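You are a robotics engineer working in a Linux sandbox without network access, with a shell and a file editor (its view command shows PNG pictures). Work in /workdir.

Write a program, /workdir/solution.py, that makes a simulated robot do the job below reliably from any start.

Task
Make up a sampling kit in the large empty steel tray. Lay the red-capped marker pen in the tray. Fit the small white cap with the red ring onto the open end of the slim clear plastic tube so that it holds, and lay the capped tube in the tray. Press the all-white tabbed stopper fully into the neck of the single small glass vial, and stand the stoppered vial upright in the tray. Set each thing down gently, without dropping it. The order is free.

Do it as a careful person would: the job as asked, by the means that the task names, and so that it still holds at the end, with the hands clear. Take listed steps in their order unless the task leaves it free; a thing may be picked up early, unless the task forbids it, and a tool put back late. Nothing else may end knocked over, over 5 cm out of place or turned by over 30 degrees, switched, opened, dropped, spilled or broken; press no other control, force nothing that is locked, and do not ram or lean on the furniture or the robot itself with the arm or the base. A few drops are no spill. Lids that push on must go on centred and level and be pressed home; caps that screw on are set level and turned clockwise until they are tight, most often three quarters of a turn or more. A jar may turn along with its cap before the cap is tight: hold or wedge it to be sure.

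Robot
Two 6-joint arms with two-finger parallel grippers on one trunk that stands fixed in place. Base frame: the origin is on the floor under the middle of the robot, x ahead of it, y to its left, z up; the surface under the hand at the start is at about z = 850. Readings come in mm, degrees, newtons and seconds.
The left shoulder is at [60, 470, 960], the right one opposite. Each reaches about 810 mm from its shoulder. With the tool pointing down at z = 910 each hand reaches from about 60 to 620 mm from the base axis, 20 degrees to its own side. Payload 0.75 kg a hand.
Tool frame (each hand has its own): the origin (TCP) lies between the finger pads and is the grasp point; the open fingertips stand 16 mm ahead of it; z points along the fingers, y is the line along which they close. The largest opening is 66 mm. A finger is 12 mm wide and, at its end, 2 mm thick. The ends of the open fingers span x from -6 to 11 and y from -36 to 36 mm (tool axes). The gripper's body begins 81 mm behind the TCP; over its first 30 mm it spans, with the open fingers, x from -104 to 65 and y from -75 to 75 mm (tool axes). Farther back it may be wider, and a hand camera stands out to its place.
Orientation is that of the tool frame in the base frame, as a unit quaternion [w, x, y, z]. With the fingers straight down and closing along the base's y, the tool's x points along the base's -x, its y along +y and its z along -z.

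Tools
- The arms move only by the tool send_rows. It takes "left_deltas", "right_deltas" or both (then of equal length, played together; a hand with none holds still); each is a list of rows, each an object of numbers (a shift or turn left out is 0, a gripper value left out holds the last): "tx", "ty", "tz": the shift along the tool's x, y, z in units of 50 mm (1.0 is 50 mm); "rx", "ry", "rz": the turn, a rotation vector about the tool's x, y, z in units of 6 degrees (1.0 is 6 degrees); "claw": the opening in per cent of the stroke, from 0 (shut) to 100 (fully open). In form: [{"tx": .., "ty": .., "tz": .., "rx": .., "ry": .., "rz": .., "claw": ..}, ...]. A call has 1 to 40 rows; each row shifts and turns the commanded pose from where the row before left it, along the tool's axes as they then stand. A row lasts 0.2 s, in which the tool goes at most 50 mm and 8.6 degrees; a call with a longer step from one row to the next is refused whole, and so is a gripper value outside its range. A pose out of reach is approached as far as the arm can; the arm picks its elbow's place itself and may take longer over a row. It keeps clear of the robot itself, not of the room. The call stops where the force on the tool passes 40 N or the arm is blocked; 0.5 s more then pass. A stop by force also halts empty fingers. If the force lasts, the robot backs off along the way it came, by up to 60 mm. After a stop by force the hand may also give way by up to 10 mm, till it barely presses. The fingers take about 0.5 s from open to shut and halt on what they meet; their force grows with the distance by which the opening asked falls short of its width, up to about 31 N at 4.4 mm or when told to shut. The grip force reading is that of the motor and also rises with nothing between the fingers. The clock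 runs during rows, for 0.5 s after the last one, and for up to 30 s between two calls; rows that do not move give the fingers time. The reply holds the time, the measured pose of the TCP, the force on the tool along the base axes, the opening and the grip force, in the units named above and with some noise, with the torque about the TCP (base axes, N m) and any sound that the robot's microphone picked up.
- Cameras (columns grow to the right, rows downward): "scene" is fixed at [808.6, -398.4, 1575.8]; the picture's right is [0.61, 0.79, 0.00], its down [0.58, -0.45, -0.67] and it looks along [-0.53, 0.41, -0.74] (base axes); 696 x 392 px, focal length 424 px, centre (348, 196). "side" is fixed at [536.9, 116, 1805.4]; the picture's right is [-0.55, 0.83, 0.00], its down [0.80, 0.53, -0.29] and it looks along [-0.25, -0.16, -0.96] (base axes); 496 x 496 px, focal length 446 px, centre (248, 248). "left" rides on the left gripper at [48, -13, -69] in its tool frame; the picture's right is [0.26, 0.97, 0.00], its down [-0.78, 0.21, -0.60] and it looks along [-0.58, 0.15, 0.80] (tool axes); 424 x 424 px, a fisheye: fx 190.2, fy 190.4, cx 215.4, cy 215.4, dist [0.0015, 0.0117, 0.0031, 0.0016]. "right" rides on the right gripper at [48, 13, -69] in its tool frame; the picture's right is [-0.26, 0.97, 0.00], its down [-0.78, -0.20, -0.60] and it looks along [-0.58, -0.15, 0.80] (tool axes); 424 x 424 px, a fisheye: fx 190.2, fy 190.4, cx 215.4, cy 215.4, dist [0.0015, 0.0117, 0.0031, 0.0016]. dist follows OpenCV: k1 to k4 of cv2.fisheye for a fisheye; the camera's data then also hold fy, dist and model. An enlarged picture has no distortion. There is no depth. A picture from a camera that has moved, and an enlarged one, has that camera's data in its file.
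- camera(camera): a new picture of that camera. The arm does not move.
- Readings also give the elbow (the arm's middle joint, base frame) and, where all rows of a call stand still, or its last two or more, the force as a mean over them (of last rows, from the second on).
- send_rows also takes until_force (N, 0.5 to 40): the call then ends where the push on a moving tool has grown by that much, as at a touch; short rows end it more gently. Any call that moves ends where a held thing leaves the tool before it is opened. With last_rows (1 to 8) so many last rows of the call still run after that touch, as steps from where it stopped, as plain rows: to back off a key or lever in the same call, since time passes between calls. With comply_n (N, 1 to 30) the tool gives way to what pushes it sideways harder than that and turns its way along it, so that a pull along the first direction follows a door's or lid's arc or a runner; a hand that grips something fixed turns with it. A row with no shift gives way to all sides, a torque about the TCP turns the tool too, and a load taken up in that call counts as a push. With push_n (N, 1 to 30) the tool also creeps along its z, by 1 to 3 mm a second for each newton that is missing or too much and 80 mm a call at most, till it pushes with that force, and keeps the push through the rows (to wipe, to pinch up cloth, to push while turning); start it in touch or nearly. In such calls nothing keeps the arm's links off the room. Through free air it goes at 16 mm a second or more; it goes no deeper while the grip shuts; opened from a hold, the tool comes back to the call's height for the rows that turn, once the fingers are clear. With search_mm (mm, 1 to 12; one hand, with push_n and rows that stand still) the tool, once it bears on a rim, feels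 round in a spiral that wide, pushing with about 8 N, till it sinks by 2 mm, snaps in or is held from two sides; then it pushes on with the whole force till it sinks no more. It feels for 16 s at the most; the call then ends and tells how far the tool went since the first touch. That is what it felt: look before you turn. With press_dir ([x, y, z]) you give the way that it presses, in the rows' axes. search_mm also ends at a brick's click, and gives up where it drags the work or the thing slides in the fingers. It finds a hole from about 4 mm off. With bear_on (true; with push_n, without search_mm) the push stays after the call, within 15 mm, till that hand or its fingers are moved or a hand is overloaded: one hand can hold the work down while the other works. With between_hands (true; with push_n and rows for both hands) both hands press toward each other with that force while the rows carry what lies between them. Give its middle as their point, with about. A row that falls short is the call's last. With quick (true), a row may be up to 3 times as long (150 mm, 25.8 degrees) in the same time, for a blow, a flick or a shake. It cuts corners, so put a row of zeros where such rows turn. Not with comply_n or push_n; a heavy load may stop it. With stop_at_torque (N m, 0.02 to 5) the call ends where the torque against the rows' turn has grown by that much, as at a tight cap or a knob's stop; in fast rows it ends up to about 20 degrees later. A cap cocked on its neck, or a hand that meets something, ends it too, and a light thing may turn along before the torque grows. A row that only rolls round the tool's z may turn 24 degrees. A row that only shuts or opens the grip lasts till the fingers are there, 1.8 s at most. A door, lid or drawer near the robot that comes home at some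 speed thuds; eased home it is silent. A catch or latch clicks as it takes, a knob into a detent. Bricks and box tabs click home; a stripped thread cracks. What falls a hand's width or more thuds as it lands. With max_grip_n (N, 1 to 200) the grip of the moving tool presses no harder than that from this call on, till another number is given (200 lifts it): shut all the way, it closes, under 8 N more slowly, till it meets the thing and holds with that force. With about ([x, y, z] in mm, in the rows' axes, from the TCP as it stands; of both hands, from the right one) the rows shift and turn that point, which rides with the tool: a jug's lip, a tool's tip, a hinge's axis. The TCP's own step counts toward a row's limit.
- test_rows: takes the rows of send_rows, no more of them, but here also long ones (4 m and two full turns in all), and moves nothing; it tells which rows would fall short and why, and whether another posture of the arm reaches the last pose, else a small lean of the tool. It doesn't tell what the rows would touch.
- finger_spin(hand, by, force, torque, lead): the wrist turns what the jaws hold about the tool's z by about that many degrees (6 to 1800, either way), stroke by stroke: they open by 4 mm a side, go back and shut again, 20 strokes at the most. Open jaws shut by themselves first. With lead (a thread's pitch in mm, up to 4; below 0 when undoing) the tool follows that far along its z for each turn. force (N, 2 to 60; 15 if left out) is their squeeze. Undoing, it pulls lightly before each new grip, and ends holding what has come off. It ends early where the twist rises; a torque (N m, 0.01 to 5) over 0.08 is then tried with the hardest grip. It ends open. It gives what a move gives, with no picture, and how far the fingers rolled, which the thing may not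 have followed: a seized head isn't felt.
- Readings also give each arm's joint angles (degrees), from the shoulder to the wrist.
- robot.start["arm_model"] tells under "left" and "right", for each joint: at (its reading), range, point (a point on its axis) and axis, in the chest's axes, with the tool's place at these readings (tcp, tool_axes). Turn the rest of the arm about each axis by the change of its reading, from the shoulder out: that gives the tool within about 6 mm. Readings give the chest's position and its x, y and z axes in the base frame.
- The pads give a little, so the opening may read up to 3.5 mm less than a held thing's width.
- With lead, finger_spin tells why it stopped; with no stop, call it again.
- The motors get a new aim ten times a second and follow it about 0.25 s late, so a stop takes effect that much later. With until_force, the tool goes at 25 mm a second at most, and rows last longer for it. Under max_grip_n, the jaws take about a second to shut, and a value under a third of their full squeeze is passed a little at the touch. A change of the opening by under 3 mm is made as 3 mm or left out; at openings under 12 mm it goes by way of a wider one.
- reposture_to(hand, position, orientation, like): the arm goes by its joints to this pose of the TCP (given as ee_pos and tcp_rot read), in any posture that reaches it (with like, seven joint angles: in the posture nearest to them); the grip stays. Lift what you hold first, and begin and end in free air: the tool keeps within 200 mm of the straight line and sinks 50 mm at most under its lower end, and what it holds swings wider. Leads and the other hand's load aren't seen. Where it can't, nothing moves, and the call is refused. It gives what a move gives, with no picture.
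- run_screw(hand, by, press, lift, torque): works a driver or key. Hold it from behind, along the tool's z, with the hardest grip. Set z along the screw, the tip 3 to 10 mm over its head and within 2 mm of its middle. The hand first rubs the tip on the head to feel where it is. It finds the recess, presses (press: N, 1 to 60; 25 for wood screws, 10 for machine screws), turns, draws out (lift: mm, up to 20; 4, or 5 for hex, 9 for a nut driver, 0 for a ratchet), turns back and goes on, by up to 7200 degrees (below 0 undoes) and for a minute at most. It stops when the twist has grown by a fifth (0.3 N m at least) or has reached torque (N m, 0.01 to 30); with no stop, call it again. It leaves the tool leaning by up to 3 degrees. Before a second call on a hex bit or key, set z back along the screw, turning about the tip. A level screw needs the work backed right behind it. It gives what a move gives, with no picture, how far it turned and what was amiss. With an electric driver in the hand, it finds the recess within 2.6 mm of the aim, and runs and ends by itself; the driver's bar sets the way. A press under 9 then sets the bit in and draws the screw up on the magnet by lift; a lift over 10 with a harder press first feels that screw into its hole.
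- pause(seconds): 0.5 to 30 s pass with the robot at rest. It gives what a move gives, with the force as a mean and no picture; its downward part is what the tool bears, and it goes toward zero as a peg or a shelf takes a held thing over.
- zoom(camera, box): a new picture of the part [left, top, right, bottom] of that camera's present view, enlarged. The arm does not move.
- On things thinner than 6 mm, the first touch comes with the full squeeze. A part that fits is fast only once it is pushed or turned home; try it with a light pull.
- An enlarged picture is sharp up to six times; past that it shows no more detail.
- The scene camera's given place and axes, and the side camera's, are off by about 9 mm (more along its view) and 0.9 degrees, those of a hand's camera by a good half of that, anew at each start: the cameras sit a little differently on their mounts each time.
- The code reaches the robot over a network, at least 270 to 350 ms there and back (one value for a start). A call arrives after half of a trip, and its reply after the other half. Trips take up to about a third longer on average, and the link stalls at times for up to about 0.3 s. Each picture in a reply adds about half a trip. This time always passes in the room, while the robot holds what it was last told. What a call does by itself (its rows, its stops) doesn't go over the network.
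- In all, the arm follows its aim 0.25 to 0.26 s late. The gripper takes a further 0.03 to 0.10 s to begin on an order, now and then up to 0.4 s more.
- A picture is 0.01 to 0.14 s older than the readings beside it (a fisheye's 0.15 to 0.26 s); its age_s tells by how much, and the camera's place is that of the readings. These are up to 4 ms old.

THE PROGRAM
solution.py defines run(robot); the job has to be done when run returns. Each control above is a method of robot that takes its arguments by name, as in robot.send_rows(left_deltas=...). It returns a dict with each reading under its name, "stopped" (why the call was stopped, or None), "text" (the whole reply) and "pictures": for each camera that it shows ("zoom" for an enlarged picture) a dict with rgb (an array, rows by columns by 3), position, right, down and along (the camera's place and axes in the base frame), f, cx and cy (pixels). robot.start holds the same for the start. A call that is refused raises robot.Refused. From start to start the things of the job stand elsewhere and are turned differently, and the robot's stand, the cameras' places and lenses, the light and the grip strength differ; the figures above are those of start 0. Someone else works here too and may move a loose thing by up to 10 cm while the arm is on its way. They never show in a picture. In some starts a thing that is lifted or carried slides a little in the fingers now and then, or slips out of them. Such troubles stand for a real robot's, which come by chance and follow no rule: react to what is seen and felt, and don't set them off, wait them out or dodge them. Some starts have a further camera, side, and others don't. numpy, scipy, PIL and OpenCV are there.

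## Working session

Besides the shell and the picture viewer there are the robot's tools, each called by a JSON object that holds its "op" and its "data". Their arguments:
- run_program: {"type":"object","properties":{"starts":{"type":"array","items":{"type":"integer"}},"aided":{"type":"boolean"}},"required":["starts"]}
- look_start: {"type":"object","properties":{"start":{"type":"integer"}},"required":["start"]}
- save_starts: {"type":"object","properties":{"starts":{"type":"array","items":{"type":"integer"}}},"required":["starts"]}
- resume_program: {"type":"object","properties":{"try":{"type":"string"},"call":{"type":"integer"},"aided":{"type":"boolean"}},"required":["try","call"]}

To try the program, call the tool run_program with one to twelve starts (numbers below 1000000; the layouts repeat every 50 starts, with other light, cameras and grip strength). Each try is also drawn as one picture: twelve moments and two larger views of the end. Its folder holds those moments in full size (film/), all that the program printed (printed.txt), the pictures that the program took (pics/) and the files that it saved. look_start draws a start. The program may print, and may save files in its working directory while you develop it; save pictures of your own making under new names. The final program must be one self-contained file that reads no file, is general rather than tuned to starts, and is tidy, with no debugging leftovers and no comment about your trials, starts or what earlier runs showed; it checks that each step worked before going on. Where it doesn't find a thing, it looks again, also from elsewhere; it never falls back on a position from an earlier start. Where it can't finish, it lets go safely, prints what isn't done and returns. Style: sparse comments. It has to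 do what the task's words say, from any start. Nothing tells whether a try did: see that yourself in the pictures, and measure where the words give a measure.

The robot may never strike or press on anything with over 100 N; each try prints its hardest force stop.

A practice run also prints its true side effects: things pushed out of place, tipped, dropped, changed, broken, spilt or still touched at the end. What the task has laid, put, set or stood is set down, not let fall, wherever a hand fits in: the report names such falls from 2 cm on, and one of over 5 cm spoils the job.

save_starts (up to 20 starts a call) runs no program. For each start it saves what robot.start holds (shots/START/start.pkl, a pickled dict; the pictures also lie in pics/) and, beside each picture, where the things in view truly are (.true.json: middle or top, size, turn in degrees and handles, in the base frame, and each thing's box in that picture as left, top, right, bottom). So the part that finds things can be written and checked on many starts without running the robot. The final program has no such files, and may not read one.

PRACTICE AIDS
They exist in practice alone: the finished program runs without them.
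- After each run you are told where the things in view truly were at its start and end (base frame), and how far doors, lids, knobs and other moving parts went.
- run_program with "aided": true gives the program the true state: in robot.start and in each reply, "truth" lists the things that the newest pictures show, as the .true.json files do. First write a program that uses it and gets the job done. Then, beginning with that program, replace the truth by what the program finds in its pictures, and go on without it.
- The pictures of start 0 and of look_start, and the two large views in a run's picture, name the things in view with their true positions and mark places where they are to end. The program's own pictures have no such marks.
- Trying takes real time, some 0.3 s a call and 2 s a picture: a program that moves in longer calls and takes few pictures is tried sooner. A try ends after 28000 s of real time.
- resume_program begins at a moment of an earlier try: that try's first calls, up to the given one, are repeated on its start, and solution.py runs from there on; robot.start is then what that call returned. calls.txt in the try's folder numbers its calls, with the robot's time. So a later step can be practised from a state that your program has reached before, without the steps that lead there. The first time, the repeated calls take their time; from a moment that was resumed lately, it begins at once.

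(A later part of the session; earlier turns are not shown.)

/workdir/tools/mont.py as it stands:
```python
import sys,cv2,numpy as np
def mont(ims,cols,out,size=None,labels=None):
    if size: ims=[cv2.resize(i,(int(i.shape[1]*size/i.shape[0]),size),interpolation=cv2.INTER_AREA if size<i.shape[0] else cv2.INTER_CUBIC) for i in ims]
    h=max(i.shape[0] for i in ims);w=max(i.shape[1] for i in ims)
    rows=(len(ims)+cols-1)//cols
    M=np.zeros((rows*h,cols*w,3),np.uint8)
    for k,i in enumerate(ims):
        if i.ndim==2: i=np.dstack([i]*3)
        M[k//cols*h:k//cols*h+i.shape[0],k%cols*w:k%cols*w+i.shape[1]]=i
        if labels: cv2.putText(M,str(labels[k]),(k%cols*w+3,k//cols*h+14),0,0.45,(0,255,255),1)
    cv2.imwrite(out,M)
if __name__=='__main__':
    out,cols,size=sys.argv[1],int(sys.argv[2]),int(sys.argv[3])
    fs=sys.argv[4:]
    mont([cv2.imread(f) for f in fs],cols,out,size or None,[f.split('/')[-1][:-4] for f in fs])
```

```bash
cd /workdir && cat src/30_shapes.py src/40_arm.py
```

```text
# The things of the job. The z axis of each is its long axis; standing things start at their foot.

def rim(length, width, radius, z, inward):
    """The sides of a rounded rectangle, lighter on the inside or on the outside."""
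    corners = []
    for k, (sx, sy) in enumerate(((1, 1), (-1, 1), (-1, -1), (1, -1))):
        a = np.radians(90 * k + np.linspace(0, 90, 4))
        corners += [(sx * (length / 2 - radius) + radius * c, sy * (width / 2 - radius) + radius * s, z)
                    for c, s in zip(np.cos(a), np.sin(a))]
    return [([a, b], LIGHT, inward * unit(np.cross(UP, np.subtract(b, a))))
            for a, b in zip(corners, corners[1:] + corners[:1])]


def beads(radius, low, high):
    return [(0, 0, z, radius) for z in np.linspace(low, high, int((high - low) / 8) + 2)]


class Dish(Shape):
    def distance(self, points):
        beyond = abs(points[..., :2]) - [88, 48]
        to_wall = np.linalg.norm(beyond.clip(0), axis=-1) + beyond.max(-1).clip(None, 0) - 13
        return np.hypot(to_wall, (points[..., 2] - 19).clip(0)) - 3

    def hides(self, points, eye):
        at_rim = points + (eye - points) * (20.5 - points[:, 2:]) / (eye[2] - points[:, 2:])
        return (points[:, 2] < 10) & np.any(abs(at_rim[:, :2]) > [97, 57], 1)


TRAY = Dish(
    wires=rim(206, 126, 15, 20.5, 1) + rim(197, 117, 10.5, 20.5, -1) + rim(196, 116, 10, 2.5, 1),
    balls=[(x, y, z, 3) for x, y in Shape(wires=rim(202, 122, 13, 0, 1), step=7).rows[:, :2] for z in (10, 19)], step=4)
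MARKER = Shape(
    rings=[(8.5, -67.5, RED, 0, 1), (8.5, -59.2, RED, 0, -1), (9, 21.3, RED, 0, 1), (6.5, 67.5, RED, 0, -1)],
    walls=[(8.5, -67.5, 8.5, -59.2, RED, -1), (8.5, -59.2, 8.5, 18.5), (9, 21.3, 9, 62.5, RED, -1)],
    solids=[(8.5, -67.5, 21.3), (9, 21.3, 62.5), (6.5, 62.5, 67.5)], balls=beads(9, -60, 60), step=2.5)
WINGS = [([(x, s * 9.5, -0.7), (x, s * 14.5, -0.7)], MILKY, (-x / 4.5, 0, 0)) for s in (-1, 1) for x in (-4.5, 4.5)] \
    + [([(-4.5, s * 14.5, -0.7), (4.5, s * 14.5, -0.7)], MILKY, (0, -s, 0)) for s in (-1, 1)]
TUBE = Shape(
    rings=[(10.5, -0.7, MILKY, -1, 0), (7.9, 0, MILKY, 1, 0), (8.6, -92.5, MILKY, -1, 0)],
    walls=[(8.8, -92, 8.85, -2, MILKY, -1), (2, -104, 2.2, -95, MILKY, -1)], wires=WINGS,
    balls=beads(9, -95, -5), step=1.5)
MOUTH = Shape(rings=[(10.5, 0), (7.9, 0)], wires=[wire[:1] for wire in WINGS], balls=beads(9, -9, -5), step=1)
CAPPED = Shape(
    rings=[(10.5, -0.7), (9, 0, RED, 0, 1), (8.41, 8.5, RED, 0, -1), (8.4, 12.2), (8.6, -92.5)],
    walls=[(8.8, -92, 8.85, -2), (9, 0, 9, 8, RED, -1), (8.4, 8.5, 8.4, 12.2), (2, -104, 2.2, -95)],
    solids=[(9, 0, 8), (8.4, 8, 12.2)], balls=beads(9, -95, 5), step=1.5)
CAP = Shape(
    rings=[(7.3, 0.2), (8.1, 6.3), (9, 14.8, RED, 0, 1), (8.41, 23.3, RED, 0, -1), (8.4, 27), (2, 28, LIGHT, 1, 0)],
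    walls=[(7.3, 0.5, 7.3, 6.3), (8.1, 6.3, 8.1, 14.8), (9, 14.8, 9, 22.8, RED, -1), (8.4, 23.3, 8.4, 27)],
    solids=[(7.3, 0, 6.3), (8.1, 6.3, 14.8), (9, 14.8, 22.8), (8.4, 22.8, 27)], balls=beads(9, 9, 20), step=1)
STOPPER = Shape(
    rings=[(6.3, 0.2), (10, 12.4), (9.85, 13.7, LIGHT, -1, 0), (3.7, 13.7)], walls=[(6.3, 0.5, 7, 12.4)],
    solids=[(6.3, 0, 12.4), (10, 12.4, 13.4), (9.85, 13.4, 13.7)], balls=beads(10, 10, 12), step=1)
TAB = Shape(wires=[([(6.4, -3.7, 19.5), (10, -3.7, 19.5), (10, 3.7, 19.5), (6.4, 3.7, 19.5), (6.4, -3.7, 19.5)],),
                   ([(6.4, -3.7, 13.7), (6.4, 3.7, 13.7)],),
                   *(([(x, y, 13.7), (x, y, 19.5)],) for x in (6.4, 10) for y in (-3.7, 3.7))], step=0.5)
VIAL = Shape(
    rings=[(12, 1), (10, 41.5), (10, 44.3), (8.5, 44.8, LIGHT, 1, 0), (7.5, 44.8, LIGHT, -1, 0)],
    walls=[(12, 2, 12, 32)], solids=[(12, 1, 32), (10, 41.5, 44.3)], balls=beads(12, 12, 35), step=1)
STOPPERED = Shape(
    rings=[(12, 1), (10, 41.5), (9.85, 46.3), (3.7, 46.3)], walls=[(12, 2, 12, 32)],
    solids=[(12, 1, 32), (10, 41.5, 46), (9.85, 46, 46.3)], balls=beads(12, 12, 40), step=1)


def finger_outline(width):
    wires = []
    for s in (-1, 1):
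        y = s * width / 2
        a, b, c, d, e = (10.3, y + s * 12.7, -26), (4.95, y + s * 1.57, 0), (4.95, y, 0), (-4.95, y, 0), \
            (-11.5, y + s * 1.72, -20)
        wires += [([a, b], LIGHT, (1, s, 0)), ([b, c], LIGHT, (0, 0, 1)), ([c, d], LIGHT, (0, -s, 0.3)),
                  ([d, e], LIGHT, (-1, -s, 0))]
    return Shape(wires=wires, step=1)


def hand_balls(width):
    fingers = [(x, s * (width / 2 + 1.6 + 0.43 * back), -back, 0.5) for s in (-1, 1)
               for back in (0, 7, 15, 25, 37, 50, 65, 80) for x in (5 + 0.2 * back, -5 - 0.33 * min(back, 45))]
    body = [(0, y, -115, 24) for y in (-52, -26, 0, 26, 52)]
    return np.array(fingers + body + [(42, 0, -95, 24), (-82, 0, -122, 28), (-45, 0, -130, 22), (0, 0, -155, 45),
                                      (0, 0, -215, 42)])


def behind_fingers(points, eye, width):
    """Whether a finger, taken as a wedge, lies between the eye and each point, all in the hand's frame."""
    hidden = np.zeros(points.shape[:-1], bool)
    for s in (-1, 1):
        normals = np.array([(0, 0, 1), (0, -s, 0), (0, s, 0.43), (1, 0, 0.2), (-1, 0, 0.33)])
        limits = np.array([0, -width / 2, width / 2 + 1.6, 5, 5]) + 0.6
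        room, rate = limits - normals @ eye, (points - eye) @ normals.T
        share = room / np.where(abs(rate) < 1e-9, 1e-9, rate)
        hidden |= np.where(rate < 0, share, 0).max(-1) < np.where(rate >= 0, share, 1).min(-1).clip(None, 1)
    return hidden


def placed(place, balls):
    """Balls (x, y, z, radius) as they lie for one pose or many."""
    centres = balls[:, :3] @ np.swapaxes(place[..., :3, :3], -1, -2) + place[..., None, :3, 3]
    return np.concatenate([centres, np.broadcast_to(balls[:, 3:], centres.shape[:-1] + (1,))], -1)


# The arms. The hand's frame has the tool's axes and lies midway between the fingertips.

STROKE = 66.0


class Chain:
    """An arm's joints: azimuth, lean of the upper arm, elbow, forearm roll, wrist pitch and wrist roll."""
    LOW = np.array([-150, -60, 35, -150, 16, -165])
    HIGH = np.array([150, 76, 155, 150, 118, 165])
    STIFFNESS = np.array([1.2, 3.7, 4.5, 1.0, 1.5, 0.3])

    def __init__(self, start, side):
        model = start['arm_model'][side]
        points = np.array([model['point'][k] for k in (1, 3, 5)] + [model['tcp']]) + start['chest position']
        self.shoulder = points[0]
        self.upper, self.fore, self.hand = np.linalg.norm(np.diff(points, axis=0), axis=1)

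    def links(self, q):
        """Axes and far end of the upper arm, the forearm and the hand."""
        upper = Rotation.from_euler('ZY', q[..., :2], degrees=True).as_matrix()
        fore = upper @ turn(q[..., 2:3] * [0, 1, 0])
        hand = fore @ Rotation.from_euler('ZYZ', q[..., 3:], degrees=True).as_matrix()
        elbow = self.shoulder + self.upper * upper[..., 2]
        wrist = elbow + self.fore * fore[..., 2]
        return (upper, elbow), (fore, wrist), (hand, wrist + self.hand * hand[..., 2])

    def forward(self, q):
        return pose(*self.links(q)[2][::-1])

    def solve(self, place):
        x, y, z = np.moveaxis(place[..., :3, 3] - self.hand * place[..., :3, 2] - self.shoulder, -1, 0)
        cosine = (x * x + y * y + z * z - self.upper ** 2 - self.fore ** 2) / (2 * self.upper * self.fore)
        bend, azimuth = np.arccos(np.clip(cosine, -1, 1)), np.arctan2(y, x)
        lean = np.arctan2(np.hypot(x, y), z) - np.arctan2(np.sin(bend), self.upper / self.fore + np.cos(bend))
        fore = Rotation.from_euler('ZY', np.stack([azimuth, lean + bend], -1)).as_matrix()
        m = np.swapaxes(fore, -1, -2) @ place[..., :3, :3]
        return np.degrees(np.stack([azimuth, lean, bend, np.arctan2(m[..., 1, 2], m[..., 0, 2]),
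                                    np.arccos(np.clip(m[..., 2, 2], -1, 1)),
                                    np.arctan2(m[..., 2, 1], -m[..., 2, 0])], -1))

    def allows(self, q, margin=0):
        return np.all((q > self.LOW + margin) & (q < self.HIGH - margin), -1)

    def play(self, q):
        """By how much each joint's command leads it at rest, and by how much more when it moves."""
        radius = np.linalg.norm((self.links(q)[1][1] - self.shoulder)[:2])
        return (np.array([0, (240 - radius) / 260, 0, 0, 0, 0]),
                np.array([0.11, np.interp(radius, [270, 440], [0.78, 1.08]), 0.33, 0.1, 0.1, 0.1]))


class Trouble(Exception):
    pass


class Arm:
    # How far the true joints (degrees), fingertips (mm) and camera axes (degrees) may be from those read.
    DOUBT = np.array([2.5, 2.5, 2.5, 4, 3, 4, 1.5, 1.5, 1.5, 0.6, 0.6, 0.6])

    def __init__(self, robot, side, things):
        self.robot, self.side, self.things = robot, side, things
        self.chain, self.lens = Chain(robot.start, side), robot.start['pictures'][side]
        self.errors, self.load, self.held, self.beside = np.zeros(12), None, None, np.zeros((1, 4))
        self.note(robot.start)
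        self.nominal = inverse(self.chain.forward(self.joints)) @ given_place(self.lens)
        self.mount = inverse(self.tips(self.errors)) @ self.nominal

    def note(self, reply):
        axes = Rotation.from_quat(np.roll(reply[self.side + '_tcp_rot'], -1)).as_matrix()
        self.joints = self.chain.solve(pose(reply[self.side + '_ee_pos'], axes))
        self.width = reply[self.side + '_width']
        self.force = np.array(reply.get(self.side + '_mean force', reply[self.side + '_force']))

    @staticmethod
    def tips(errors):
        return pose(errors[6:9] + [2.8, 0, 15], turn(errors[9:]))

    def hand_at(self, joints, errors=None):
        errors = self.errors if errors is None else errors
        return self.chain.forward(joints + errors[:6]) @ self.tips(errors)

    def joints_for(self, hand):
        return self.chain.solve(hand @ inverse(self.tips(self.errors))) - self.errors[:6]

    @property
    def hand(self):
        return self.hand_at(self.joints)

    def send(self, rows, **options):
        for first in range(0, len(rows), 40):
            reply = self.robot.send_rows(**{self.side + '_deltas': rows[first:first + 40]}, **options)
            self.note(reply)
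            if reply['stopped']:
                break
        return reply

    def rows(self, aims):
        """Rows through these joint angles, starting at the first, with long steps divided."""
        aims = np.array(aims)
        while True:
            places = self.chain.forward(aims)
            steps = inverse(places[:-1]) @ places[1:]
            shifts, turns = steps[:, :3, 3] / 50, turn_of(steps[:, :3, :3]) / 6
            long = np.flatnonzero((np.linalg.norm(shifts, axis=1) > 0.85) | (np.linalg.norm(turns, axis=1) > 1.35))
            if not len(long):
                return [dict(zip(('tx', 'ty', 'tz', 'rx', 'ry', 'rz'), row))
                        for row in np.hstack([shifts, turns]).tolist()]
            aims = np.insert(aims, long + 1, (aims[long] + aims[long + 1]) / 2, 0)

    def follow(self, path):
        """Leads each joint by its friction's play, then eases off so that the next move starts from slack."""
        aims = [self.joints + self.chain.play(self.joints)[0]]
        for before, q in zip([self.joints, *path], path):
            sag, play = self.chain.play(q)
            aims.append(q + sag + play * np.clip((q - before) / 0.1, -1, 1))
        reply = self.send(self.rows(aims + aims[-1:] * 3 + [q + sag]))
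        if reply['stopped']:
            raise Trouble(f'the {self.side} arm stopped: {reply["stopped"]}')

    def straight(self, goal, step):
        start = self.hand
        shift, rotation = goal[:3, 3] - start[:3, 3], turn_of(goal[:3, :3] @ start[:3, :3].T)
        count = int(max(np.linalg.norm(shift) / step, np.linalg.norm(rotation) / 4)) + 1
        share = np.arange(1, count + 1)[:, None] / count
        return self.joints_for(pose(start[:3, 3] + share * shift, turn(share * rotation) @ start[:3, :3]))

    def reach(self, goal, within=None, step=15):
        for _ in range(4):
            self.follow(self.straight(goal, step))
            if within is None or np.linalg.norm(self.hand[:3, 3] - goal[:3, 3]) < within:
                break

    def sink(self, point, goal, force):
        """Lowers a point of the hand to the goal, or till it pushes with this force. Gives the height left.

        The shoulder does the lowering. The joints with little friction keep the point over the goal, and each
        joint is led by as much as it would yield to the push.
        """
        aim = base = self.joints + self.chain.play(self.joints)[0]
        bend, free, last = self.joints[2], None, apply(self.hand, point)
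        for _ in range(50):
            here = apply(self.hand, point)
            slopes = ((self.hand_at(self.joints + 0.1 * np.eye(6)) @ [*point, 1])[:, :3] - here) / 0.1
            yields = -np.degrees(slopes[:, 2]) / 1000 / self.chain.STIFFNESS
            lead = (aim - self.joints - sum(self.chain.play(self.joints)))[1] / yields[1]
            if here[2] < last[2] - 0.8 and (free is None or lead < free + 3):
                free = lead
            push, miss, last = max(lead - (free or 0), 0), goal - here, here
            record('sink',side=self.side,miss=miss,push=push,force=self.force,lead=lead)
            if miss[2] > -0.3 or push > force or self.force[2] > 31:
                break
            drop = min(-miss[2], np.interp(np.linalg.norm(miss[:2]), [0.7, 1.5], [1.5, 0.6])) / -slopes[1, 2]
            change = np.array([0, drop, 0.3 * (bend - self.joints[2]), 0, 0, 0])
            change[[0, 3, 4]] = np.linalg.pinv(slopes[[0, 3, 4], :2].T) @ (
                0.4 * miss[:2] - (push < 3 and lead > -5) * drop * slopes[1, :2])
            base = base + change
            before, aim = aim, base + push * yields * [1, 0, 1, 1, 1, 1]
            if self.send(self.rows([before, aim]) + [{'rz': 0.25}, {'rz': -0.25}, {}, {}])['stopped']:
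                raise Trouble(f'the {self.side} arm pushed too hard')
        left = apply(self.hand, point)[2] - goal[2]
        self.send(self.rows(np.linspace(aim, self.joints + self.chain.play(self.joints)[0], 3)))
        return left

    def obstacles(self, *spared):
        return np.vstack([self.beside] + [placed(thing.place, thing.shape.balls) for thing in self.things
                                          if thing.place is not None and thing not in spared])

    def effort(self, hands, width, *spared):
        """How awkward each pose of the hand is; infinite where it is out of reach or would touch something."""
        cost = np.full(hands.shape[:-2], np.inf)
        good = hands[..., 2, 2] < -0.1
        good[good] = self.chain.allows(self.joints_for(hands[good]), 5) if good.any() else []
        if not good.any():
            return cost
        hands = hands[good]
        q, balls = self.joints_for(hands), placed(hands, hand_balls(width))
        gaps = [648 - balls[..., 0] + (BENCH + 130 - balls[..., 2]).clip(0), 3 * (balls[..., 2] - BENCH - balls[..., 3])]
        gaps += [np.linalg.norm(balls[..., :3] - ball[:3], axis=-1) - balls[..., 3] - ball[3] for ball in self.beside]
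        for thing in self.things:
            if thing.place is not None and thing not in spared:
                gaps.append(thing.shape.distance(apply(inverse(thing.place), balls[..., :3])) - balls[..., 3])
        gap = (np.min(gaps, 0) - 8 * (balls[..., 3] > 1)).min(1)
        terms = [np.degrees(np.arccos(np.clip(-hands[:, 2, 2], -1, 1))) / 40, (62 - q[:, 2]).clip(0) / 15,
                 (35 - q[:, 4]).clip(0) / 15, q[:, 3] / 150, q[:, 5] / 250, (11 - gap).clip(0) / 4]
        free = (gap > 3) & self.chain.allows(self.joints_for(shifted(hands @ along(-45), 20 * UP)))
        cost[good] = np.where(free, np.sum(np.square(terms), 0), np.inf)
        return cost

    def travel(self, goal, level=65):
        """Up, across by the joints and down, with hand and load this high over the bench and clear of things."""
        end = self.joints_for(goal)
        hands = self.hand_at(np.linspace(self.joints, end, int(abs(end - self.joints).max() / 3.5) + 2))
        balls, others = hand_balls(self.width), self.obstacles()
        if self.load:
            balls = np.vstack([balls, placed(self.held, self.load.shape.balls)])
        balls = placed(hands, balls)[:, :, None]
        near = np.linalg.norm(balls[..., :2] - others[:, :2], axis=-1) < balls[..., 3] + others[:, 3] + 30
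        floor = np.maximum(near * (others[:, 2] + others[:, 3] + 14), BENCH + level)
        lift = maximum_filter1d((floor - balls[..., 2] + balls[..., 3]).max((1, 2)).clip(0), 3)
        hands = shifted(hands, np.outer(lift, UP))
        if lift[0] > 3:
            self.reach(hands[0], step=20)
        self.follow(self.joints_for(hands[1:]))
        if lift[-1] > 3:
            self.reach(goal)

    def park(self):
        goal = pose([270, 0.85 * self.chain.shoulder[1], BENCH + 220], DOWN)
        if np.linalg.norm(self.hand[:3, 3] - goal[:3, 3]) > 40:
            self.travel(goal, 100)

    def open(self, width, **options):
        return self.send([{'claw': 100 * width / STROKE}] * 3, **options)

    def view(self, point=None, radius=None):
        """The hand camera's whole picture, or an enlarged one of this ball."""
        if point is None:
            picture = self.robot.camera(camera=self.side)['pictures'][self.side]
        else:
            picture = enlarged(self.robot, self.side, self.lens, self.hand @ self.mount, point, radius)
        self.joints = self.chain.solve(given_place(picture) @ inverse(self.nominal))
        back, eye, width, load, held = inverse(self.hand), self.mount[:3, 3], self.width, self.load, self.held

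        def hides(points):
            points = apply(back, points)
            return behind_fingers(points, eye, width) | (
                load is not None and load.shape.hides(apply(inverse(held), points), apply(inverse(held), eye), 0.5))

        return View(picture, self.hand @ self.mount, hides)
```

```bash
cd /workdir && cat src/50_calibration.py src/60_things.py
```

```text
# Calibration: the fingertips tell where a hand's camera sits, and looks at the tray tell the joints' errors.

CORNERS = np.array([(x, y, 20.5, 0) for x in (-100, 100) for y in (-60, 60)])


def learn_fingers(arm):
    view, shape = View(arm.view(arm.hand[:3, 3], 52).data, arm.mount), finger_outline(arm.width)
    guesses = pose(grid(range(-12, 13, 8), range(-12, 13, 8), range(-18, 19, 3)))
    score, place = best_fit(view, shape, [p for _, p in sweep(view, shape, guesses, 8, 0.7)[:6]], 10, 0.05,
                            (10, 8, 6, 4, 3, 2))
    if score > 0.6:
        arm.mount = pose(-place[:3, 3]) @ arm.mount
    return score > 0.6


class Calibration:
    def __init__(self, arms, tray):
        self.arms, self.tray, self.seen = arms, tray, []
        self.doubt = np.concatenate([Arm.DOUBT, Arm.DOUBT, [15, 15, 2]])
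        self.errors, self.spread = np.zeros(27), np.diag(self.doubt ** 2)

    def tray_at(self, errors):
        return shifted(self.tray @ pose(axes=yawed(errors[26])), [*errors[24:26], 0])

    def relative(self, arm, joints, errors):
        """The tray in the camera's frame."""
        own = errors[:24].reshape(2, 12)[self.arms.index(arm)]
        return inverse(arm.hand_at(joints, own) @ arm.mount) @ self.tray_at(errors)

    @staticmethod
    def offsets(relative, reference):
        """How far apart the corners show, in units of a sighting's scatter."""
        corners, others = placed(relative, CORNERS)[..., :3], placed(reference, CORNERS)[..., :3]
        distance = np.linalg.norm(others, axis=-1, keepdims=True)
        return ((unit(corners) - unit(others)) * distance / (0.6 + distance / 400)).reshape(-1, 12)

    def postures(self, arm, count=6000):
        """Joint angles from which the whole tray shows well."""
        place = RANDOM.uniform([220, -330, BENCH + 110], [560, 330, BENCH + 230], (count, 3))
        axes = turn(RANDOM.uniform(-50, 50, (count, 3)) * [1, 1, 0]) @ yawed(RANDOM.uniform(-180, 180, count)) @ DOWN
        hands = pose(place, axes)
        joints, balls = arm.joints_for(hands), placed(hands, hand_balls(STROKE))
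        sight = (hands @ arm.mount)[:, :3, 3] - self.tray[:3, 3]
        joints = joints[arm.chain.allows(joints, 8) & ((balls[..., 2] - balls[..., 3]).min(1) > BENCH + 100)
                        & ((balls[..., 0] + balls[..., 3]).max(1) < 590)
                        & (unit(sight)[:, 2] > 0.6) & (np.linalg.norm(sight, axis=1) < 400)]
        corners = placed(self.relative(arm, joints, self.errors), CORNERS * [1.1, 1.1, 1, 1])[..., :3]
        hidden = behind_fingers(apply(arm.mount, corners), arm.mount[:3, 3], STROKE)
        return joints[np.all((unit(corners)[..., 2] > 0.6) & (unit(corners)[..., 1] < 0.5) & ~hidden, 1)]

    def next_posture(self, arm):
        joints = self.postures(arm)
        relative = self.relative(arm, joints, self.errors)
        slopes = np.stack([10 * self.offsets(self.relative(arm, joints, self.errors + 0.1 * step), relative)
                           for step in np.eye(27)], -1)
        gain = np.linalg.slogdet(np.eye(12) + slopes @ self.spread @ np.swapaxes(slopes, 1, 2))[1]
        return joints[np.argmax(gain + RANDOM.uniform(0, 0.5, len(gain)))]

    def sight(self, arm, joints, picture, count):
        view = View(picture, np.eye(4), lambda p: behind_fingers(apply(arm.mount, p), arm.mount[:3, 3], STROKE))
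        guesses = [self.relative(arm, joints, errors)
                   for errors in RANDOM.multivariate_normal(self.errors, 2 * self.spread, count)]
        found = [place for _, place in sweep(view, TRAY, guesses, 40, 2, level=False)[:8]]
        score, place = best_fit(view, TRAY, found, 15, 6, (5, 4, 3, 3, 2, 2, 1.5))
        return [(arm, joints, place)] if score > 0.5 else []

    def misses(self, errors):
        return np.vstack([self.offsets(self.relative(arm, joints, errors), place) for arm, joints, place in self.seen])

    def solve(self):
        def residuals(errors):
            off = self.misses(errors)
            return np.append(off / (1 + (off ** 2).sum(1, keepdims=True) / 30) ** 0.25, errors / self.doubt)

        if self.seen:
            result = least_squares(residuals, self.errors)
            self.errors, self.spread = result.x, inverse(result.jac.T @ result.jac)
        for arm, errors in zip(self.arms, self.errors[:24].reshape(2, 12)):
            arm.errors = errors

    def run(self):
        """Whether both arms' sightings agree on one tray."""
        pictures = []
        for arm in self.arms:
            for _ in range(10):
                if sum(entry[0] is arm for entry in self.seen) < 7:
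                    arm.travel(arm.hand_at(self.next_posture(arm)), 100)
                    picture = arm.view().data
                    pictures.append((arm, arm.joints, picture))
                    self.seen += self.sight(*pictures[-1], 200)
                    self.solve()
            arm.park()
        self.seen = [entry for taken in pictures for entry in self.sight(*taken, 10)]
        self.solve()
        agreed = [entry[0] for entry in self.seen] and np.linalg.norm(self.misses(self.errors), axis=1) < 5
        return all(sum(entry[0] is arm and good for entry, good in zip(self.seen, agreed)) >= 6 for arm in self.arms)


# Where the things are, and how they can be held.

SPINS = pose(axes=yawed(np.arange(0, 360, 12)))
REGION = grid([170, 680], [-400, 400], [BENCH])


def grips(heights, pitches, depth):
    """Hand poses in a thing's frame: the fingertips pass a point of its axis by depth, at a pitch to that axis."""
    height, pitch = grid(heights, [*pitches, *(-p for p in pitches if p)]).T
    return pose(np.outer(height, UP), turn(np.outer(pitch, [0, 1, 0])) @ DOWN) @ along(depth)


def resting(height, pitch=0, middle=0):
    return pose([0, 0, BENCH + height], turn([0, pitch, 0])) @ along(-middle)


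class Thing:
    """Its place is None while it is held or lost. A thing that takes a part has a second shape, with the part on."""

    def __init__(self, name, shapes, rests=(), width=None, holds=None, spins=SPINS):
        self.name, self.shapes, self.rests, self.width, self.grips, self.spins = name, shapes, rests, width, holds, spins
        self.place, self.joined = None, False

    @property
    def shape(self):
        return self.shapes[self.joined]

    @property
    def middle(self):
        return apply(self.place, self.shape.middle)

    def settle(self, place):
        """Takes this place, tilted as in the nearest of the thing's rests."""
        axis = place[:3, 2]
        rise = min((rest[2, 2] for rest in self.rests), key=lambda rise: abs(rise - axis[2]), default=axis[2])
        level = unit([*axis[:2], 0]) * np.sqrt(max(1 - rise ** 2, 0)) + rise * UP
        self.place = spun(place, turn_between(axis, level), apply(place, self.shape.middle))

    def candidates(self, view, rests, taken, count=3):
        """The likeliest places of the thing in a wide view."""
        large = self.shape.radius > 40
        cell = min(100 if large else 60, (view.eye[2] - BENCH) / 6)
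        spots = grid(np.arange(160 + cell / 2, 680, cell), np.arange(-400 + cell / 2, 400, cell), [0])
        turned = [pose(axes=yawed(yaw)) @ rest for rest in rests
                  for yaw in range(0, 360, 5 if large else 360 if abs(rest[2, 2]) > 0.99 else 20)]
        found = []
        for _, place in sweep(view, self.shape, shifted(np.array(turned), spots[:, None]).reshape(-1, 4, 4), cell,
                              2.2 if large else 1, taken=taken)[:200]:
            middle = apply(place, self.shape.middle)
            if len(found) < count and all(np.linalg.norm(middle - apply(p, self.shape.middle)) > 20 for p in found):
                found.append(place)
        return [fit(view, self.shape, place, [5, 5, 0.01], [0.01, 0.01, 4], (4, 3, 2)) for place in found]

    def locate(self, view, doubt):
        """Support and pose of the best match within doubt mm of the thing's place."""
        steps = 12 * np.arange(-round(doubt / 12), round(doubt / 12) + 1)
        yaws = [0] if self.place[2, 2] > 0.99 and self.shape.radius < 40 else np.arange(-doubt, doubt + 1, 3) / 2
        guesses = np.array([spun(self.place, yawed(yaw), self.middle) for yaw in yaws])
        guesses = shifted(guesses, grid(steps, steps, [-3, 0, 3])[:, None]).reshape(-1, 4, 4)
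        found = sweep(view, self.shape, guesses, 12, 0.5 + self.shape.radius / 120)
        return best_fit(view, self.shape, [place for _, place in found[:6]], [5, 5, 2], [0.5, 0.5, 4])


def things_of_the_job():
    across, above = (45, 60, 75, 90, 105, 120, 135), (0, 12, 24, 36, 48)
    return [Thing('tray', [TRAY], [resting(0)]),
            Thing('marker', [MARKER], [resting(9, 90)], 18, grips((-42, -20, 0, 40), across, 4.5)),
            Thing('cap', [CAP], [resting(0), resting(8.5, 87, 14)], 18, grips([19.5], above, 3)),
            Thing('vial', [VIAL, STOPPERED], [resting(0), resting(12, 90, 22)], 24, grips([25], (0, 15, 30, 40, 50), 6)),
            Thing('stopper', [STOPPER], [resting(0), resting(8, 73, 6)], 20, grips([13], above, 3),
                  SPINS[abs(SPINS[:, 0, 0]) > 0.8]),
            Thing('tube', [TUBE, CAPPED], [resting(9.6, 89, -52)], 17.7, grips((-70, -46, -22), across, 4.5))]
```

```bash
cd /workdir && cat src/70_handling.py src/80_job.py exp/e13.py
```

```text
# Finding, taking and setting down.

GAP = 13


class Bench:
    def __init__(self, robot):
        self.robot, self.things, self.corrections = robot, things_of_the_job(), {}
        self.tray, self.marker, self.cap, self.vial, self.stopper, self.tube = self.things
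        self.arms = self.left, self.right = [Arm(robot, side, self.things) for side in ('left', 'right')]

    @property
    def loose(self):
        parts = [self.cap] * self.tube.joined + [self.stopper] * self.vial.joined
        return [thing for thing in self.things[1:] if thing not in parts]

    def overview(self, camera):
        for arm in self.arms:
            arm.park()
        picture = mosaic(self.robot, camera, REGION)
        return View(picture, shifted(given_place(picture), self.corrections.get(camera, np.zeros(3))))

    def calibrate(self):
        for arm in self.arms:
            learn_fingers(arm)
        self.tray.place = self.tray.candidates(self.overview('scene'), self.tray.rests, ())[0]
        calibration = Calibration(self.arms, self.tray.place)
        if not calibration.run():
            raise Trouble('the looks at the tray do not agree')
        self.corrections['scene'] = calibration.tray_at(calibration.errors)[:3, 3] - self.tray.place[:3, 3]

    def survey(self):
        """Finds every thing and has a close look at it."""
        view = self.overview('scene')
        self.tray.place = self.tray.candidates(view, self.tray.rests, ())[0]
        for thing in self.loose:
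            if thing.place is None:
                thing.place = thing.candidates(view, thing.rests[:1], self.left.obstacles())[0]
        for thing in sorted(self.loose, key=lambda thing: thing.middle[1]):
            if not self.inspect(thing):
                thing.place = None
        while lost := [thing for thing in self.loose if thing.place is None]:
            self.search(lost[0])

    def wide_views(self):
        for camera in ('scene', 'side'):
            if camera in self.robot.start['pictures']:
                yield self.overview(camera)
        for x, y in grid([280, 430], [-230, -70, 70, 230]):
            arm = self.arms[int(y < 0)]
            hands = pose([x, y, BENCH + 130]) @ SPINS[:, None] @ grips([0], (15, 30), 0)
            costs = arm.effort(hands, STROKE)
            self.clear_for(arm)
            arm.travel(hands.reshape(-1, 4, 4)[costs.argmin()])
            yield arm.view()

    def search(self, thing):
        tried = []
        for view in self.wide_views():
            for places in zip(*(thing.candidates(view, [rest], self.left.obstacles()) for rest in thing.rests)):
                for thing.place in places:
                    if self.inspect(thing):
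                        return
                    thing.place = None
        raise Trouble(f'the {thing.name} is not to be seen')

    def look(self, arm, thing, doubt):
        """The view in which the thing was found again, if it was."""
        view = arm.view(thing.middle, thing.shape.radius + doubt)
        score, place = thing.locate(view, doubt)
        if score > 0.3:
            thing.settle(place)
            return view

    def confirm(self, arm, thing, doubt):
        if not self.look(arm, thing, doubt):
            raise Trouble(f'the {thing.name} is not where it was')

    def clear_for(self, arm):
        for other in self.arms:
            if other is not arm:
                other.park()

    def inspect(self, thing):
        hands = thing.place @ SPINS[:, None] @ thing.grips[abs(thing.grips[:, 2, 3] - thing.shape.middle[2]) < 15]
        costs = np.array([arm.effort(hands @ along(-30), STROKE, thing) for arm in self.arms])
        side, spin, grip = np.unravel_index(costs.argmin(), costs.shape)
        if not np.isfinite(costs.min()):
            return False
        arm = self.arms[side]
        self.clear_for(arm)
        arm.travel(hands[spin, grip] @ along(-50 - thing.shape.radius / 2))
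        if not self.look(arm, thing, 24):
            return False
        if thing is self.stopper:
            view = self.look(arm, thing, 4)
            if view:
                thing.place = max(thing.place @ pose(axes=yawed(np.arange(0, 360, 3))),
                                  key=lambda place: support(view, TAB, place))
        return True

    def room(self, thing, places):
        """How far the thing would be from all others at each place."""
        balls = placed(places, thing.shape.balls)
        return np.min([(other.shape.distance(apply(inverse(other.place), balls[..., :3])) - balls[..., 3]).min(-1)
                       for other in self.things if other is not thing and other.place is not None], 0)

    def places(self, thing, rest, frame, low, high):
        """Free resting places at random in a box of a frame, with their cost."""
        spots = RANDOM.uniform(low, high, (4000, 2))
        places = frame @ pose(np.pad(spots, ((0, 0), (0, 1))), yawed(RANDOM.uniform(0, 360, 4000))) @ rest
        room = self.room(thing, places)
        return places[room > 5], ((16 - room[room > 5]).clip(0) / 6) ** 2

    def over_tray(self, thing, places, margin):
        centres = apply(inverse(self.tray.place), placed(places, thing.shape.balls)[..., :3])
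        return np.all(abs(centres[..., :2]) < np.add([98, 58], margin), (-1, -2))

    def tray_places(self, thing):
        frame = shifted(self.tray.place, [0, 0, 1 - BENCH])
        places, costs = (v[:150] for v in self.places(thing, thing.rests[0], frame, [-85, -45], [85, 45]))
        if thing.shape.radius > 40:
            middles = apply(inverse(self.tray.place), (places @ [*thing.shape.middle, 1])[:, :3])
            costs += ((places[:, :3, 2] @ frame[:3, 1]) / 0.4) ** 2 + ((18 - abs(middles[:, 1])).clip(0) / 14) ** 2
        return places, costs

    def bench_places(self, thing, rest):
        places, costs = self.places(thing, rest, np.eye(4), [260, -140], [420, 140])
        outside = ~self.over_tray(thing, places, 5)
        return places[outside][:80], costs[outside][:80]

    def plan(self, thing, goals, arms, strain=None):
        """The cost, the arm, the hand's poses at the thing and at the next stop, and whether this stop is a goal."""
        holder = next((arm for arm in self.arms if arm.load is thing), None)
        holds = thing.grips if holder is None else np.concatenate([thing.grips, [inverse(holder.held)]])
        off_middle = ((holds[:, 2, 3] - thing.shape.middle[2]) / 70) ** 2

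        def efforts(arm, places, costs, spins=SPINS, strains=off_middle):
            hands = places[:, None, None] @ spins[:, None] @ holds
            return arm.effort(hands, thing.width + GAP, thing) + costs[:, None, None] + strains, hands

        def options(stops, direct):
            for arm, (costs, hands) in stops.items():
                if holder is None:
                    taking, starts = efforts(arm, thing.place[None], np.zeros(1), thing.spins)
                    spin, grip = np.unravel_index((taking[0] + costs.min((0, 1))).argmin(), taking[0].shape)
                    cost, start = taking[0, spin, grip], starts[0, spin, grip]
                else:
                    cost, start, grip = 0 if arm is holder else np.inf, None, -1
                stop = np.unravel_index(costs[..., grip].argmin(), costs.shape[:2])
                yield cost + costs[(*stop, grip)], arm, start, hands[(*stop, grip)], direct

        ends = {arm: efforts(arm, *goals, strains=strain(holds) if strain else off_middle) for arm in arms}
        best = min(options(ends, True), key=lambda option: option[0])
        if best[0] > 4:
            spots = self.bench_places(thing, thing.rests[0])
            relays = {arm: efforts(arm, *spots) for arm in self.arms if arm.load in (None, thing)}
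            onward = np.min([(relays[arm][0] + ends[arm][0].min((0, 1))).min((1, 2)) for arm in arms], 0)
            relays = {arm: (costs + onward[:, None, None] + 1, hands) for arm, (costs, hands) in relays.items()}
            best = min(best, *options(relays, False), key=lambda option: option[0])
        return best

    def see_held(self, arm):
        thing = arm.load
        if arm.width < thing.width - 6:
            raise Trouble(f'the {thing.name} is not in the hand')
        hand, shape = arm.hand, thing.shape
        view = arm.view(apply(hand @ arm.held, shape.middle), shape.radius + 6)
        view = View(view.data, arm.mount, lambda points: behind_fingers(points, arm.mount[:3, 3], thing.width))
        guesses = [spun(shifted(arm.held, [x, 0, z]), turn([0, pitch, 0]), np.array([0, 0, -4]))
                   for x, z, pitch in grid([-4, 0, 4], [-3, 0, 3], range(-12, 13, 3))]
        found = sweep(view, shape, guesses, 6, 0.5 + shape.radius / 120, level=False)
        score, held = best_fit(view, shape, [place for _, place in found[:6]], [3, 1, 3], [2, 5, 2])
        if score > 0.35:
            arm.held = held
        return score > 0.35

    def take(self, arm, thing, hand):
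        grip = inverse(thing.place) @ hand
        self.clear_for(arm)
        arm.open(thing.width + GAP)
        arm.travel(hand @ along(-45), 55)
        self.confirm(arm, thing, 10)
        arm.reach(thing.place @ grip @ along(-22), within=2.5)
        self.confirm(arm, thing, 5)
        arm.reach(thing.place @ grip, within=1.5, step=8)
        arm.open(0)
        held = inverse(arm.hand) @ thing.place
        arm.load, arm.held, thing.place = thing, shifted(held, [0, -apply(held, grip[2, 3] * UP)[1], 0]), None
        arm.reach(shifted(arm.hand, 14 * UP), step=7)
        self.see_held(arm)

    def release(self, arm):
        arm.open(arm.load.width + GAP)
        arm.load = None
        arm.reach(arm.hand @ along(-45), step=10)

    def lower(self, arm, place):
        """Brings the load, which hangs over this place, down till it touches."""
        middle = arm.load.shape.middle
        self.see_held(arm)
        arm.reach(shifted(place @ inverse(arm.held), 7 * UP), within=2.5)
        if arm.sink(apply(arm.held, middle), apply(place, middle) - 12 * UP, 5) < 1:
            raise Trouble(f'the {arm.load.name} found no support')

    def put(self, arm, hand):
        thing, place = arm.load, hand @ arm.held
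        self.clear_for(arm)
        arm.travel(shifted(hand, 30 * UP), 30)
        self.lower(arm, place)
        thing.settle(arm.hand @ arm.held)
        self.release(arm)
        self.confirm(arm, thing, 12)

    def fetch(self, thing, goals, arms, strain=None, wait=False):
        """Gets the thing into a hand that can bring it to a goal, or with wait only to where one can take it."""
        for _ in range(8):
            cost, arm, start, stop, direct = self.plan(thing, goals, arms, strain)
            if not np.isfinite(cost):
                break
            if direct and (start is None or wait):
                return arm, stop
            if start is None:
                self.put(arm, stop)
            else:
                self.take(arm, thing, start)
        raise Trouble(f'no way to move the {thing.name}')


# The job.

CAP_SEAT, LIP, STOPPER_SEAT = -14.8, 45.0, 32.6


def near_mouth(holds):
    """Favours a level hand on the standing tube, close under its mouth."""
    return ((holds[:, 2, 3] + 23) / 8) ** 2 + ((holds[:, 2, 2] + 0.26) / 0.13) ** 2 - 3


class Job(Bench):
    def stow(self, thing):
        self.put(*self.fetch(thing, self.tray_places(thing), self.arms))

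    def enter(self, arm, hand, host, mouth, depth):
        """Brings the part in the hand this deep into the host's mouth."""
        def over(height):
            axes = (hand @ arm.held)[:3, :3]
            return pose(apply(host.place, mouth * UP) + height * UP,
                        turn_between(axes[:, 2], host.place[:3, 2]) @ axes) @ inverse(arm.held)

        arm.travel(over(25), 30)
        for _ in range(5):
            for height, doubt in ((22, 10), (7, 4)):
                arm.reach(over(height), within=2.5, step=5)
                self.see_held(arm)
                self.confirm(arm, host, doubt)
            if arm.sink(arm.held[:3, 3], apply(host.place, (mouth - depth) * UP), 6) < depth - 4:
                return
            arm.reach(shifted(arm.hand, 10 * UP), step=4)
        raise Trouble(f'the {arm.load.name} does not go in')

    def stands(self, fitter):
        """Places where the tube can stand on its tip, the cheaper the better the fitting hand gets at them."""
        places, costs = self.bench_places(self.tube, resting(0, 0, -104))
        hands = places[:, None, None] @ SPINS[:, None] @ along(CAP_SEAT) @ self.cap.grips
        return places, costs + fitter.effort(hands, 31, self.cap, self.tube).min((1, 2))

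    def stand_tube(self):
        cap, tube = self.cap, self.tube
        roles = []
        for holder, fitter in (self.arms, self.arms[::-1]):
            places, costs = self.stands(fitter)
            seats = places @ along(CAP_SEAT), costs
            cost = self.plan(tube, (places, costs), [holder], near_mouth)[0] + self.plan(cap, seats, [fitter])[0]
            roles.append((cost, holder, fitter, seats))
        _, holder, fitter, seats = min(roles, key=lambda role: role[0])
        self.fetch(cap, seats, [fitter], wait=True)
        _, hold = self.fetch(tube, self.stands(fitter), [holder], near_mouth)
        stand = hold @ holder.held
        fitter.beside = placed(hold, hand_balls(tube.width))
        seats = pose(stand[:3, 3] + CAP_SEAT * UP)[None], np.zeros(1)
        _, hand = self.fetch(cap, seats, [fitter])
        self.clear_for(holder)
        holder.travel(shifted(hold, 30 * UP), 30)
        self.lower(holder, spun(stand, turn_between(stand[:3, 2], UP), stand[:3, 3]))
        return holder, fitter, hand


def show(n,last=99):
    for e in [e for e in LOG.extra[n:] if e['kind']=='sink'][-last:]:
        say('   ',e['miss'],'%.1f %.1f'%(e['push'],e['lead']),e['force'].round(1))
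def tru(b,tag='',cam='right'):
    b.robot.camera(camera=cam); say(tag,[(n,LOG.truth[FULL[n]]['centre'],LOG.truth[FULL[n]]['tilt'],LOG.truth[FULL[n]]['foot_top_z']) for n in ('cap','tube')])
def run(robot):
    b=thaw(Job,robot,'/workdir/runs/021_start1/state_s.pkl')
    holder,fitter,hand=b.stand_tube(); tru(b,'stood','scene')
    checkpoint(dict(freeze(b),hand=hand,holder=holder.side),'t')
    mouth=Thing('mouth',[MOUTH]); mouth.place=holder.hand@holder.held
    n=len(LOG.extra); b.enter(fitter,hand,mouth,0,6); show(n); tru(b,'in',fitter.side)
    checkpoint(dict(freeze(b),hand=hand,holder=holder.side,mouth=mouth.place),'u')
    n=len(LOG.extra); fitter.sink(fitter.held[:3,3],apply(mouth.place,-25*UP),25); show(n); tru(b,'pressed',fitter.side)
    b.release(fitter); tru(b,'released',fitter.side)
    holder.view(apply(holder.hand@holder.held,[0,0,0]),30)
```

```bash
cd /workdir && cat tools/harness.py tools/build.py tools/v1.py tools/dev.py
```

```text
# ---- dev harness ----
import pickle,time,traceback
FULL={'mouth':'plastic reservoir tube','marker':'marker pen','tube':'plastic reservoir tube','cap':'red-ringed cap','stopper':'white tabbed stopper','vial':'empty glass vial','tray':'steel instrument tray'}
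class Log:
    def __init__(s,robot):
        s.r=robot; s.start=robot.start; s.Refused=robot.Refused; s.log=[]; s.tag=None; s.truth={}; s.t=0; s.extra=[]
        s.add('start',{},robot.start)
    def add(s,n,k,r):
        d={a:b for a,b in r.items() if a!='pictures'}
        d['pics']={c:{a:b for a,b in p.items() if a!='rgb'} for c,p in r.get('pictures',{}).items()}
        s.t=r.get('t',s.t)
        for t in r.get('truth') or []:
            if 'centre' in t: s.truth[t['name']]=t
        s.log.append((n,k,d,s.tag))
        if r.get('stopped'): say('STOP',r['stopped'])
        for a in r:
            if any(w in a for w in ('sound','hear','micro')): say('SOUND',a,r[a])
    def __getattr__(s,n):
        if n.startswith('__'): raise AttributeError(n)
        def f(**k):
            r=getattr(s.r,n)(**k); s.add(n,k,r); return r
        return f
    def __reduce__(s): return (_getlog,())
    def save(s): pickle.dump(s.log,open('log.pkl','wb')); pickle.dump(s.extra,open('extra.pkl','wb'))
LOG=None
def _getlog(): return LOG
def say(*a):
    with open('diag.txt','a') as f: print('#%d t%.0f'%(len(LOG.log)-1,LOG.t) if LOG else '',*a,file=f)
def record(kind,**k): LOG.extra.append(dict(kind=kind,call=len(LOG.log)-1,**k))
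def err(thing,place):
    t=LOG.truth.get(FULL[thing.name])
    if not t or place is None: return ''
    m={'mouth':-52,'marker':0,'tube':-52,'cap':14,'stopper':10,'vial':22.4,'tray':11}[thing.name]
    return '%s tilt %.1f/%d'%((apply(place,[0,0,m])-t['centre']).round(1),angle(place[:3,2],UP),t['tilt'])
def wrap(cls,name):
    def deco(f):
        old=getattr(cls,name); setattr(cls,name,lambda *a,**k:f(old,*a,**k))
    return deco
_best=best_fit; LAST=[None]
def best_fit(view,shape,*a,**k):
    r=_best(view,shape,*a,**k); LAST[0]=r; return r
@wrap(Bench,'look')
def _(old,s,arm,thing,*a,**k):
    prior=thing.place; r=old(s,arm,thing,*a,**k); sc,p=LAST[0]
    say('look',arm.side[0],thing.name,a,'%.2f'%sc,'moved',p is not None and (apply(p,thing.shape.middle)-apply(prior,thing.shape.middle)).round(1),'err',err(thing,p))
    record('look',name=thing.name,side=arm.side,hand=arm.hand,mount=arm.mount,width=arm.width,prior=prior,place=p,score=sc,args=a,truth=LOG.truth.get(FULL[thing.name]),shape=[n for n,v in globals().items() if v is thing.shape][0],held=arm.held if arm.load else None); return r
@wrap(Bench,'see_held')
def _(old,s,arm,*a,**k):
    prior=arm.held; thing=arm.load; r=old(s,arm,*a,**k); sc,p=LAST[0]
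    say('held',arm.side[0],thing.name,'w%.1f'%arm.width,'%.2f'%sc,'moved',(apply(p,thing.shape.middle)-apply(prior,thing.shape.middle)).round(1),turn_of(p[:3,:3]@prior[:3,:3].T).round(1),'err',err(thing,arm.hand@p))
    record('held',name=thing.name,side=arm.side,hand=arm.hand,mount=arm.mount,width=arm.width,prior=prior,place=p,score=sc,truth=LOG.truth.get(FULL[thing.name]),shape=[n for n,v in globals().items() if v is thing.shape][0]); return r
@wrap(Calibration,'run')
def _(old,s):
    r=old(s); say('cal',r,len(s.seen),np.linalg.norm(s.misses(s.errors),axis=1).round(1),s.errors[24:]); return r
@wrap(Arm,'reach')
def _(old,s,goal,*a,**k):
    n=len(LOG.log); old(s,goal,*a,**k); record('reach',side=s.side,n=len(LOG.log)-n,off=s.hand[:3,3]-goal[:3,3],q=s.joints,k=k)
@wrap(Bench,'plan')
def _(old,s,thing,*a,**k):
    r=old(s,thing,*a,**k); d=lambda h: h is not None and '%s tilt %.0f'%(h[:3,3].round(),angle(h[:3,2],-UP))
    say('plan',thing.name,'%.1f'%r[0],r[1].side,d(r[2]),'->',d(r[3]),r[4]); return r
@wrap(Arm,'sink')
def _(old,s,point,goal,force):
    n=len(LOG.extra); r=old(s,point,goal,force); E=[e for e in LOG.extra[n:] if e['kind']=='sink']
    say('sink',s.side[0],force,'left %.1f'%r,'n',len(E),'miss',E[-1]['miss'][:2],'max %.1f'%max(np.linalg.norm(e['miss'][:2]) for e in E[len(E)//2:]),'push %.1f'%E[-1]['push'],E[-1]['force'].round(1)); return r
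def checkpoint(state,name):
    pickle.dump(state,open(f'state_{name}.pkl','wb')); say('CHECKPOINT',name)
def freeze(b):
    return dict(things={t.name:t.place for t in b.things},joined={t.name:t.joined for t in b.things},corr=b.corrections,start={k:v for k,v in b.robot.start.items()},truth=LOG.truth,
        arms=[dict(errors=a.errors,mount=a.mount,held=a.held,load=a.load and a.load.name,joints=a.joints,width=a.width,beside=a.beside) for a in b.arms])
def thaw(cls,robot,file):
    d=pickle.load(open(file,'rb')); robot.start=d['start']; b=cls(robot); b.corrections=d['corr']; LOG.truth={**d['truth'],**LOG.truth}
    for t in b.things: t.place=d['things'].get(t.name); t.joined=d.get('joined',{}).get(t.name,False)
    for a,s in zip(b.arms,d['arms']): a.__dict__.update(s); a.load=s['load'] and getattr(b,s['load'])
    return b
np.set_printoptions(precision=2,suppress=True,linewidth=200)
_run=run
def run(robot):
    global LOG
    robot=LOG=Log(robot)
    try: _run(robot)
    except Exception: say(traceback.format_exc()); raise
    finally: robot.save(); say('end; cpu %.0f'%time.process_time())
import sys,glob
args=[a for a in sys.argv[1:] if not a.startswith('-')]
fs=sorted(glob.glob('/workdir/src/*.py'))+args
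if '--final' not in sys.argv: fs.append('/workdir/tools/harness.py')
s=''.join(open(f).read() for f in fs)
compile(s,'solution.py','exec'); open('/workdir/solution.py','w').write(s); print(len(s.splitlines()),'lines')
from dev import *
# v1.py kind name out runs... : raw + outline pairs
kind,name=sys.argv[1:3]; S=int(os.environ.get('S',636)); ims=[]
E=list(extras(sys.argv[3:],kind,name)); sl=os.environ.get('SL')
if sl: E=eval('E[%s]'%sl)
for e in E:
    v=view_of(e); im=draw(v,[(globals()[e['shape']],e['place'])] if e['place'] is not None else [],s=S/424)
    cv2.putText(im,'%s #%d %.2f'%(e['run'][-11:],e['call'],e['score']),(5,18),0,.55,(0,255,255),1)
    ims+= ([] if os.environ.get('NORAW') else [cv2.resize(stretch(v.data['rgb'][:,:,::-1]),(S,S),interpolation=cv2.INTER_CUBIC)])+[im]
n=int(os.environ.get('N',2)); ims+=[0*ims[0]]*(-len(ims)%n)
cv2.imwrite('../v/a.png',np.vstack([np.hstack(ims[i:i+n]) for i in range(0,len(ims),n)]))
import sys,glob,json,pickle,time; sys.path.insert(0,'/workdir/tools')
import os
for _f in sorted(glob.glob('/workdir/src/*.py')): exec(compile(open(_f).read(),_f,'exec'),globals())
from mont import mont
np.set_printoptions(precision=2,suppress=True,linewidth=200)
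def load(f):
    p=json.load(open(f[:-4]+'.json')); p={k:(np.array(v) if isinstance(v,list) else v) for k,v in p.items()}
    p['rgb']=cv2.imread(f)[:,:,::-1].copy(); return p
def stretch(im):
    lo,hi=np.percentile(im,[0.5,99.8]); return np.clip((im.astype(float)-lo)/(hi-lo)*255,0,255).astype(np.uint8)
def draw(view,items,s=2,crop=None,hidden=None):
    im=cv2.resize(stretch(view.data['rgb'][:,:,::-1]),None,fx=s,fy=s,interpolation=cv2.INTER_CUBIC); allp=[]
    for k,(shape,place) in enumerate(items):
        px=outline(view,shape,place)[1]; allp.append(px)
        for p in px:
            if abs(p).max()<5000: cv2.circle(im,tuple(int(round(x*16)) for x in ((p+.5)*s-.5)),18,[(0,255,0),(0,255,255),(255,0,255),(255,255,0)][k%4],-1,cv2.LINE_AA,4)
    if crop is not None:
        p=np.vstack(allp)*s; c=(p.min(0)+p.max(0))/2; w=(p.max(0)-p.min(0)).max()/2*(1+crop)
        im=cv2.getRectSubPix(im,(int(2*w),int(2*w)),tuple(c))
    return im
def true_things(r):
    return {t['name']:t for t in r['truth'] if 'centre' in t}
LIE=turn([0,90,0])
def true_pose(t):
    n=t['name']; c=np.array(t['centre'],float)
    if 'marker' in n: return pose(c,yawed(t['yaw'])@LIE)
    if 'tube' in n: R=yawed(t['yaw']-90)@turn([0,89,0]); return pose(c+52*R[:,2],R)
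    c[2]=t['foot_top_z'][0]; return pose(c,yawed(t['yaw']))
NAMES={'marker pen':MARKER,'plastic reservoir tube':TUBE,'red-ringed cap':CAP,'white tabbed stopper':STOPPER,'empty glass vial':VIAL,'steel instrument tray':TRAY}
def quat_R(q): return Rotation.from_quat([q[1],q[2],q[3],q[0]]).as_matrix()
def run_pics(run):
    "(log index, file) for each picture"
    L=pickle.load(open(f'{run}/log.pkl','rb')); fs=sorted(f for f in glob.glob(f'{run}/pics/*.png') if not os.path.basename(f).startswith('000'))
    idx=[i for i,l in enumerate(L) if i and l[2]['pics']]
    assert len(idx)==len(fs),(len(idx),len(fs))
    return L,list(zip(idx,fs))
class Replay:
    "serves the scene tiles of a run"
    def __init__(s,run,first=0):
        L,P=run_pics(run); s.L=L
        s.tiles=[f for i,f in P if i>=first and L[i][0]=='zoom' and L[i][1]['camera']=='scene']
        s.start={'pictures':{'scene':load(f'{run}/pics/000_scene.png')}}; s.k=0
    def zoom(s,**k):
        s.k+=1; return {'pictures':{'zoom':load(s.tiles[s.k-1])}}
SHORT=dict(zip(NAMES,('marker','tube','cap','stopper','vial','tray')))
def extras(runs,kind,name=None):
    for run in runs:
        L,P=run_pics(run); P=dict(P)
        for e in pickle.load(open(run+'/extra.pkl','rb')):
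            if e['kind']==kind and name in (None,e.get('name')):
                e['run']=run; e['file']=P.get(e['call']); yield e
def view_of(e,file=None):
    pic=load(file or e['file']); eye=e['mount'][:3,3]; back=inverse(e['hand']); w=e['width']
    if e['kind']=='held': return View(pic,e['mount'],lambda p:behind_fingers(p,eye,w+2))
    return View(pic,e['hand']@e['mount'],lambda p:behind_fingers(apply(back,p),eye,w))
```

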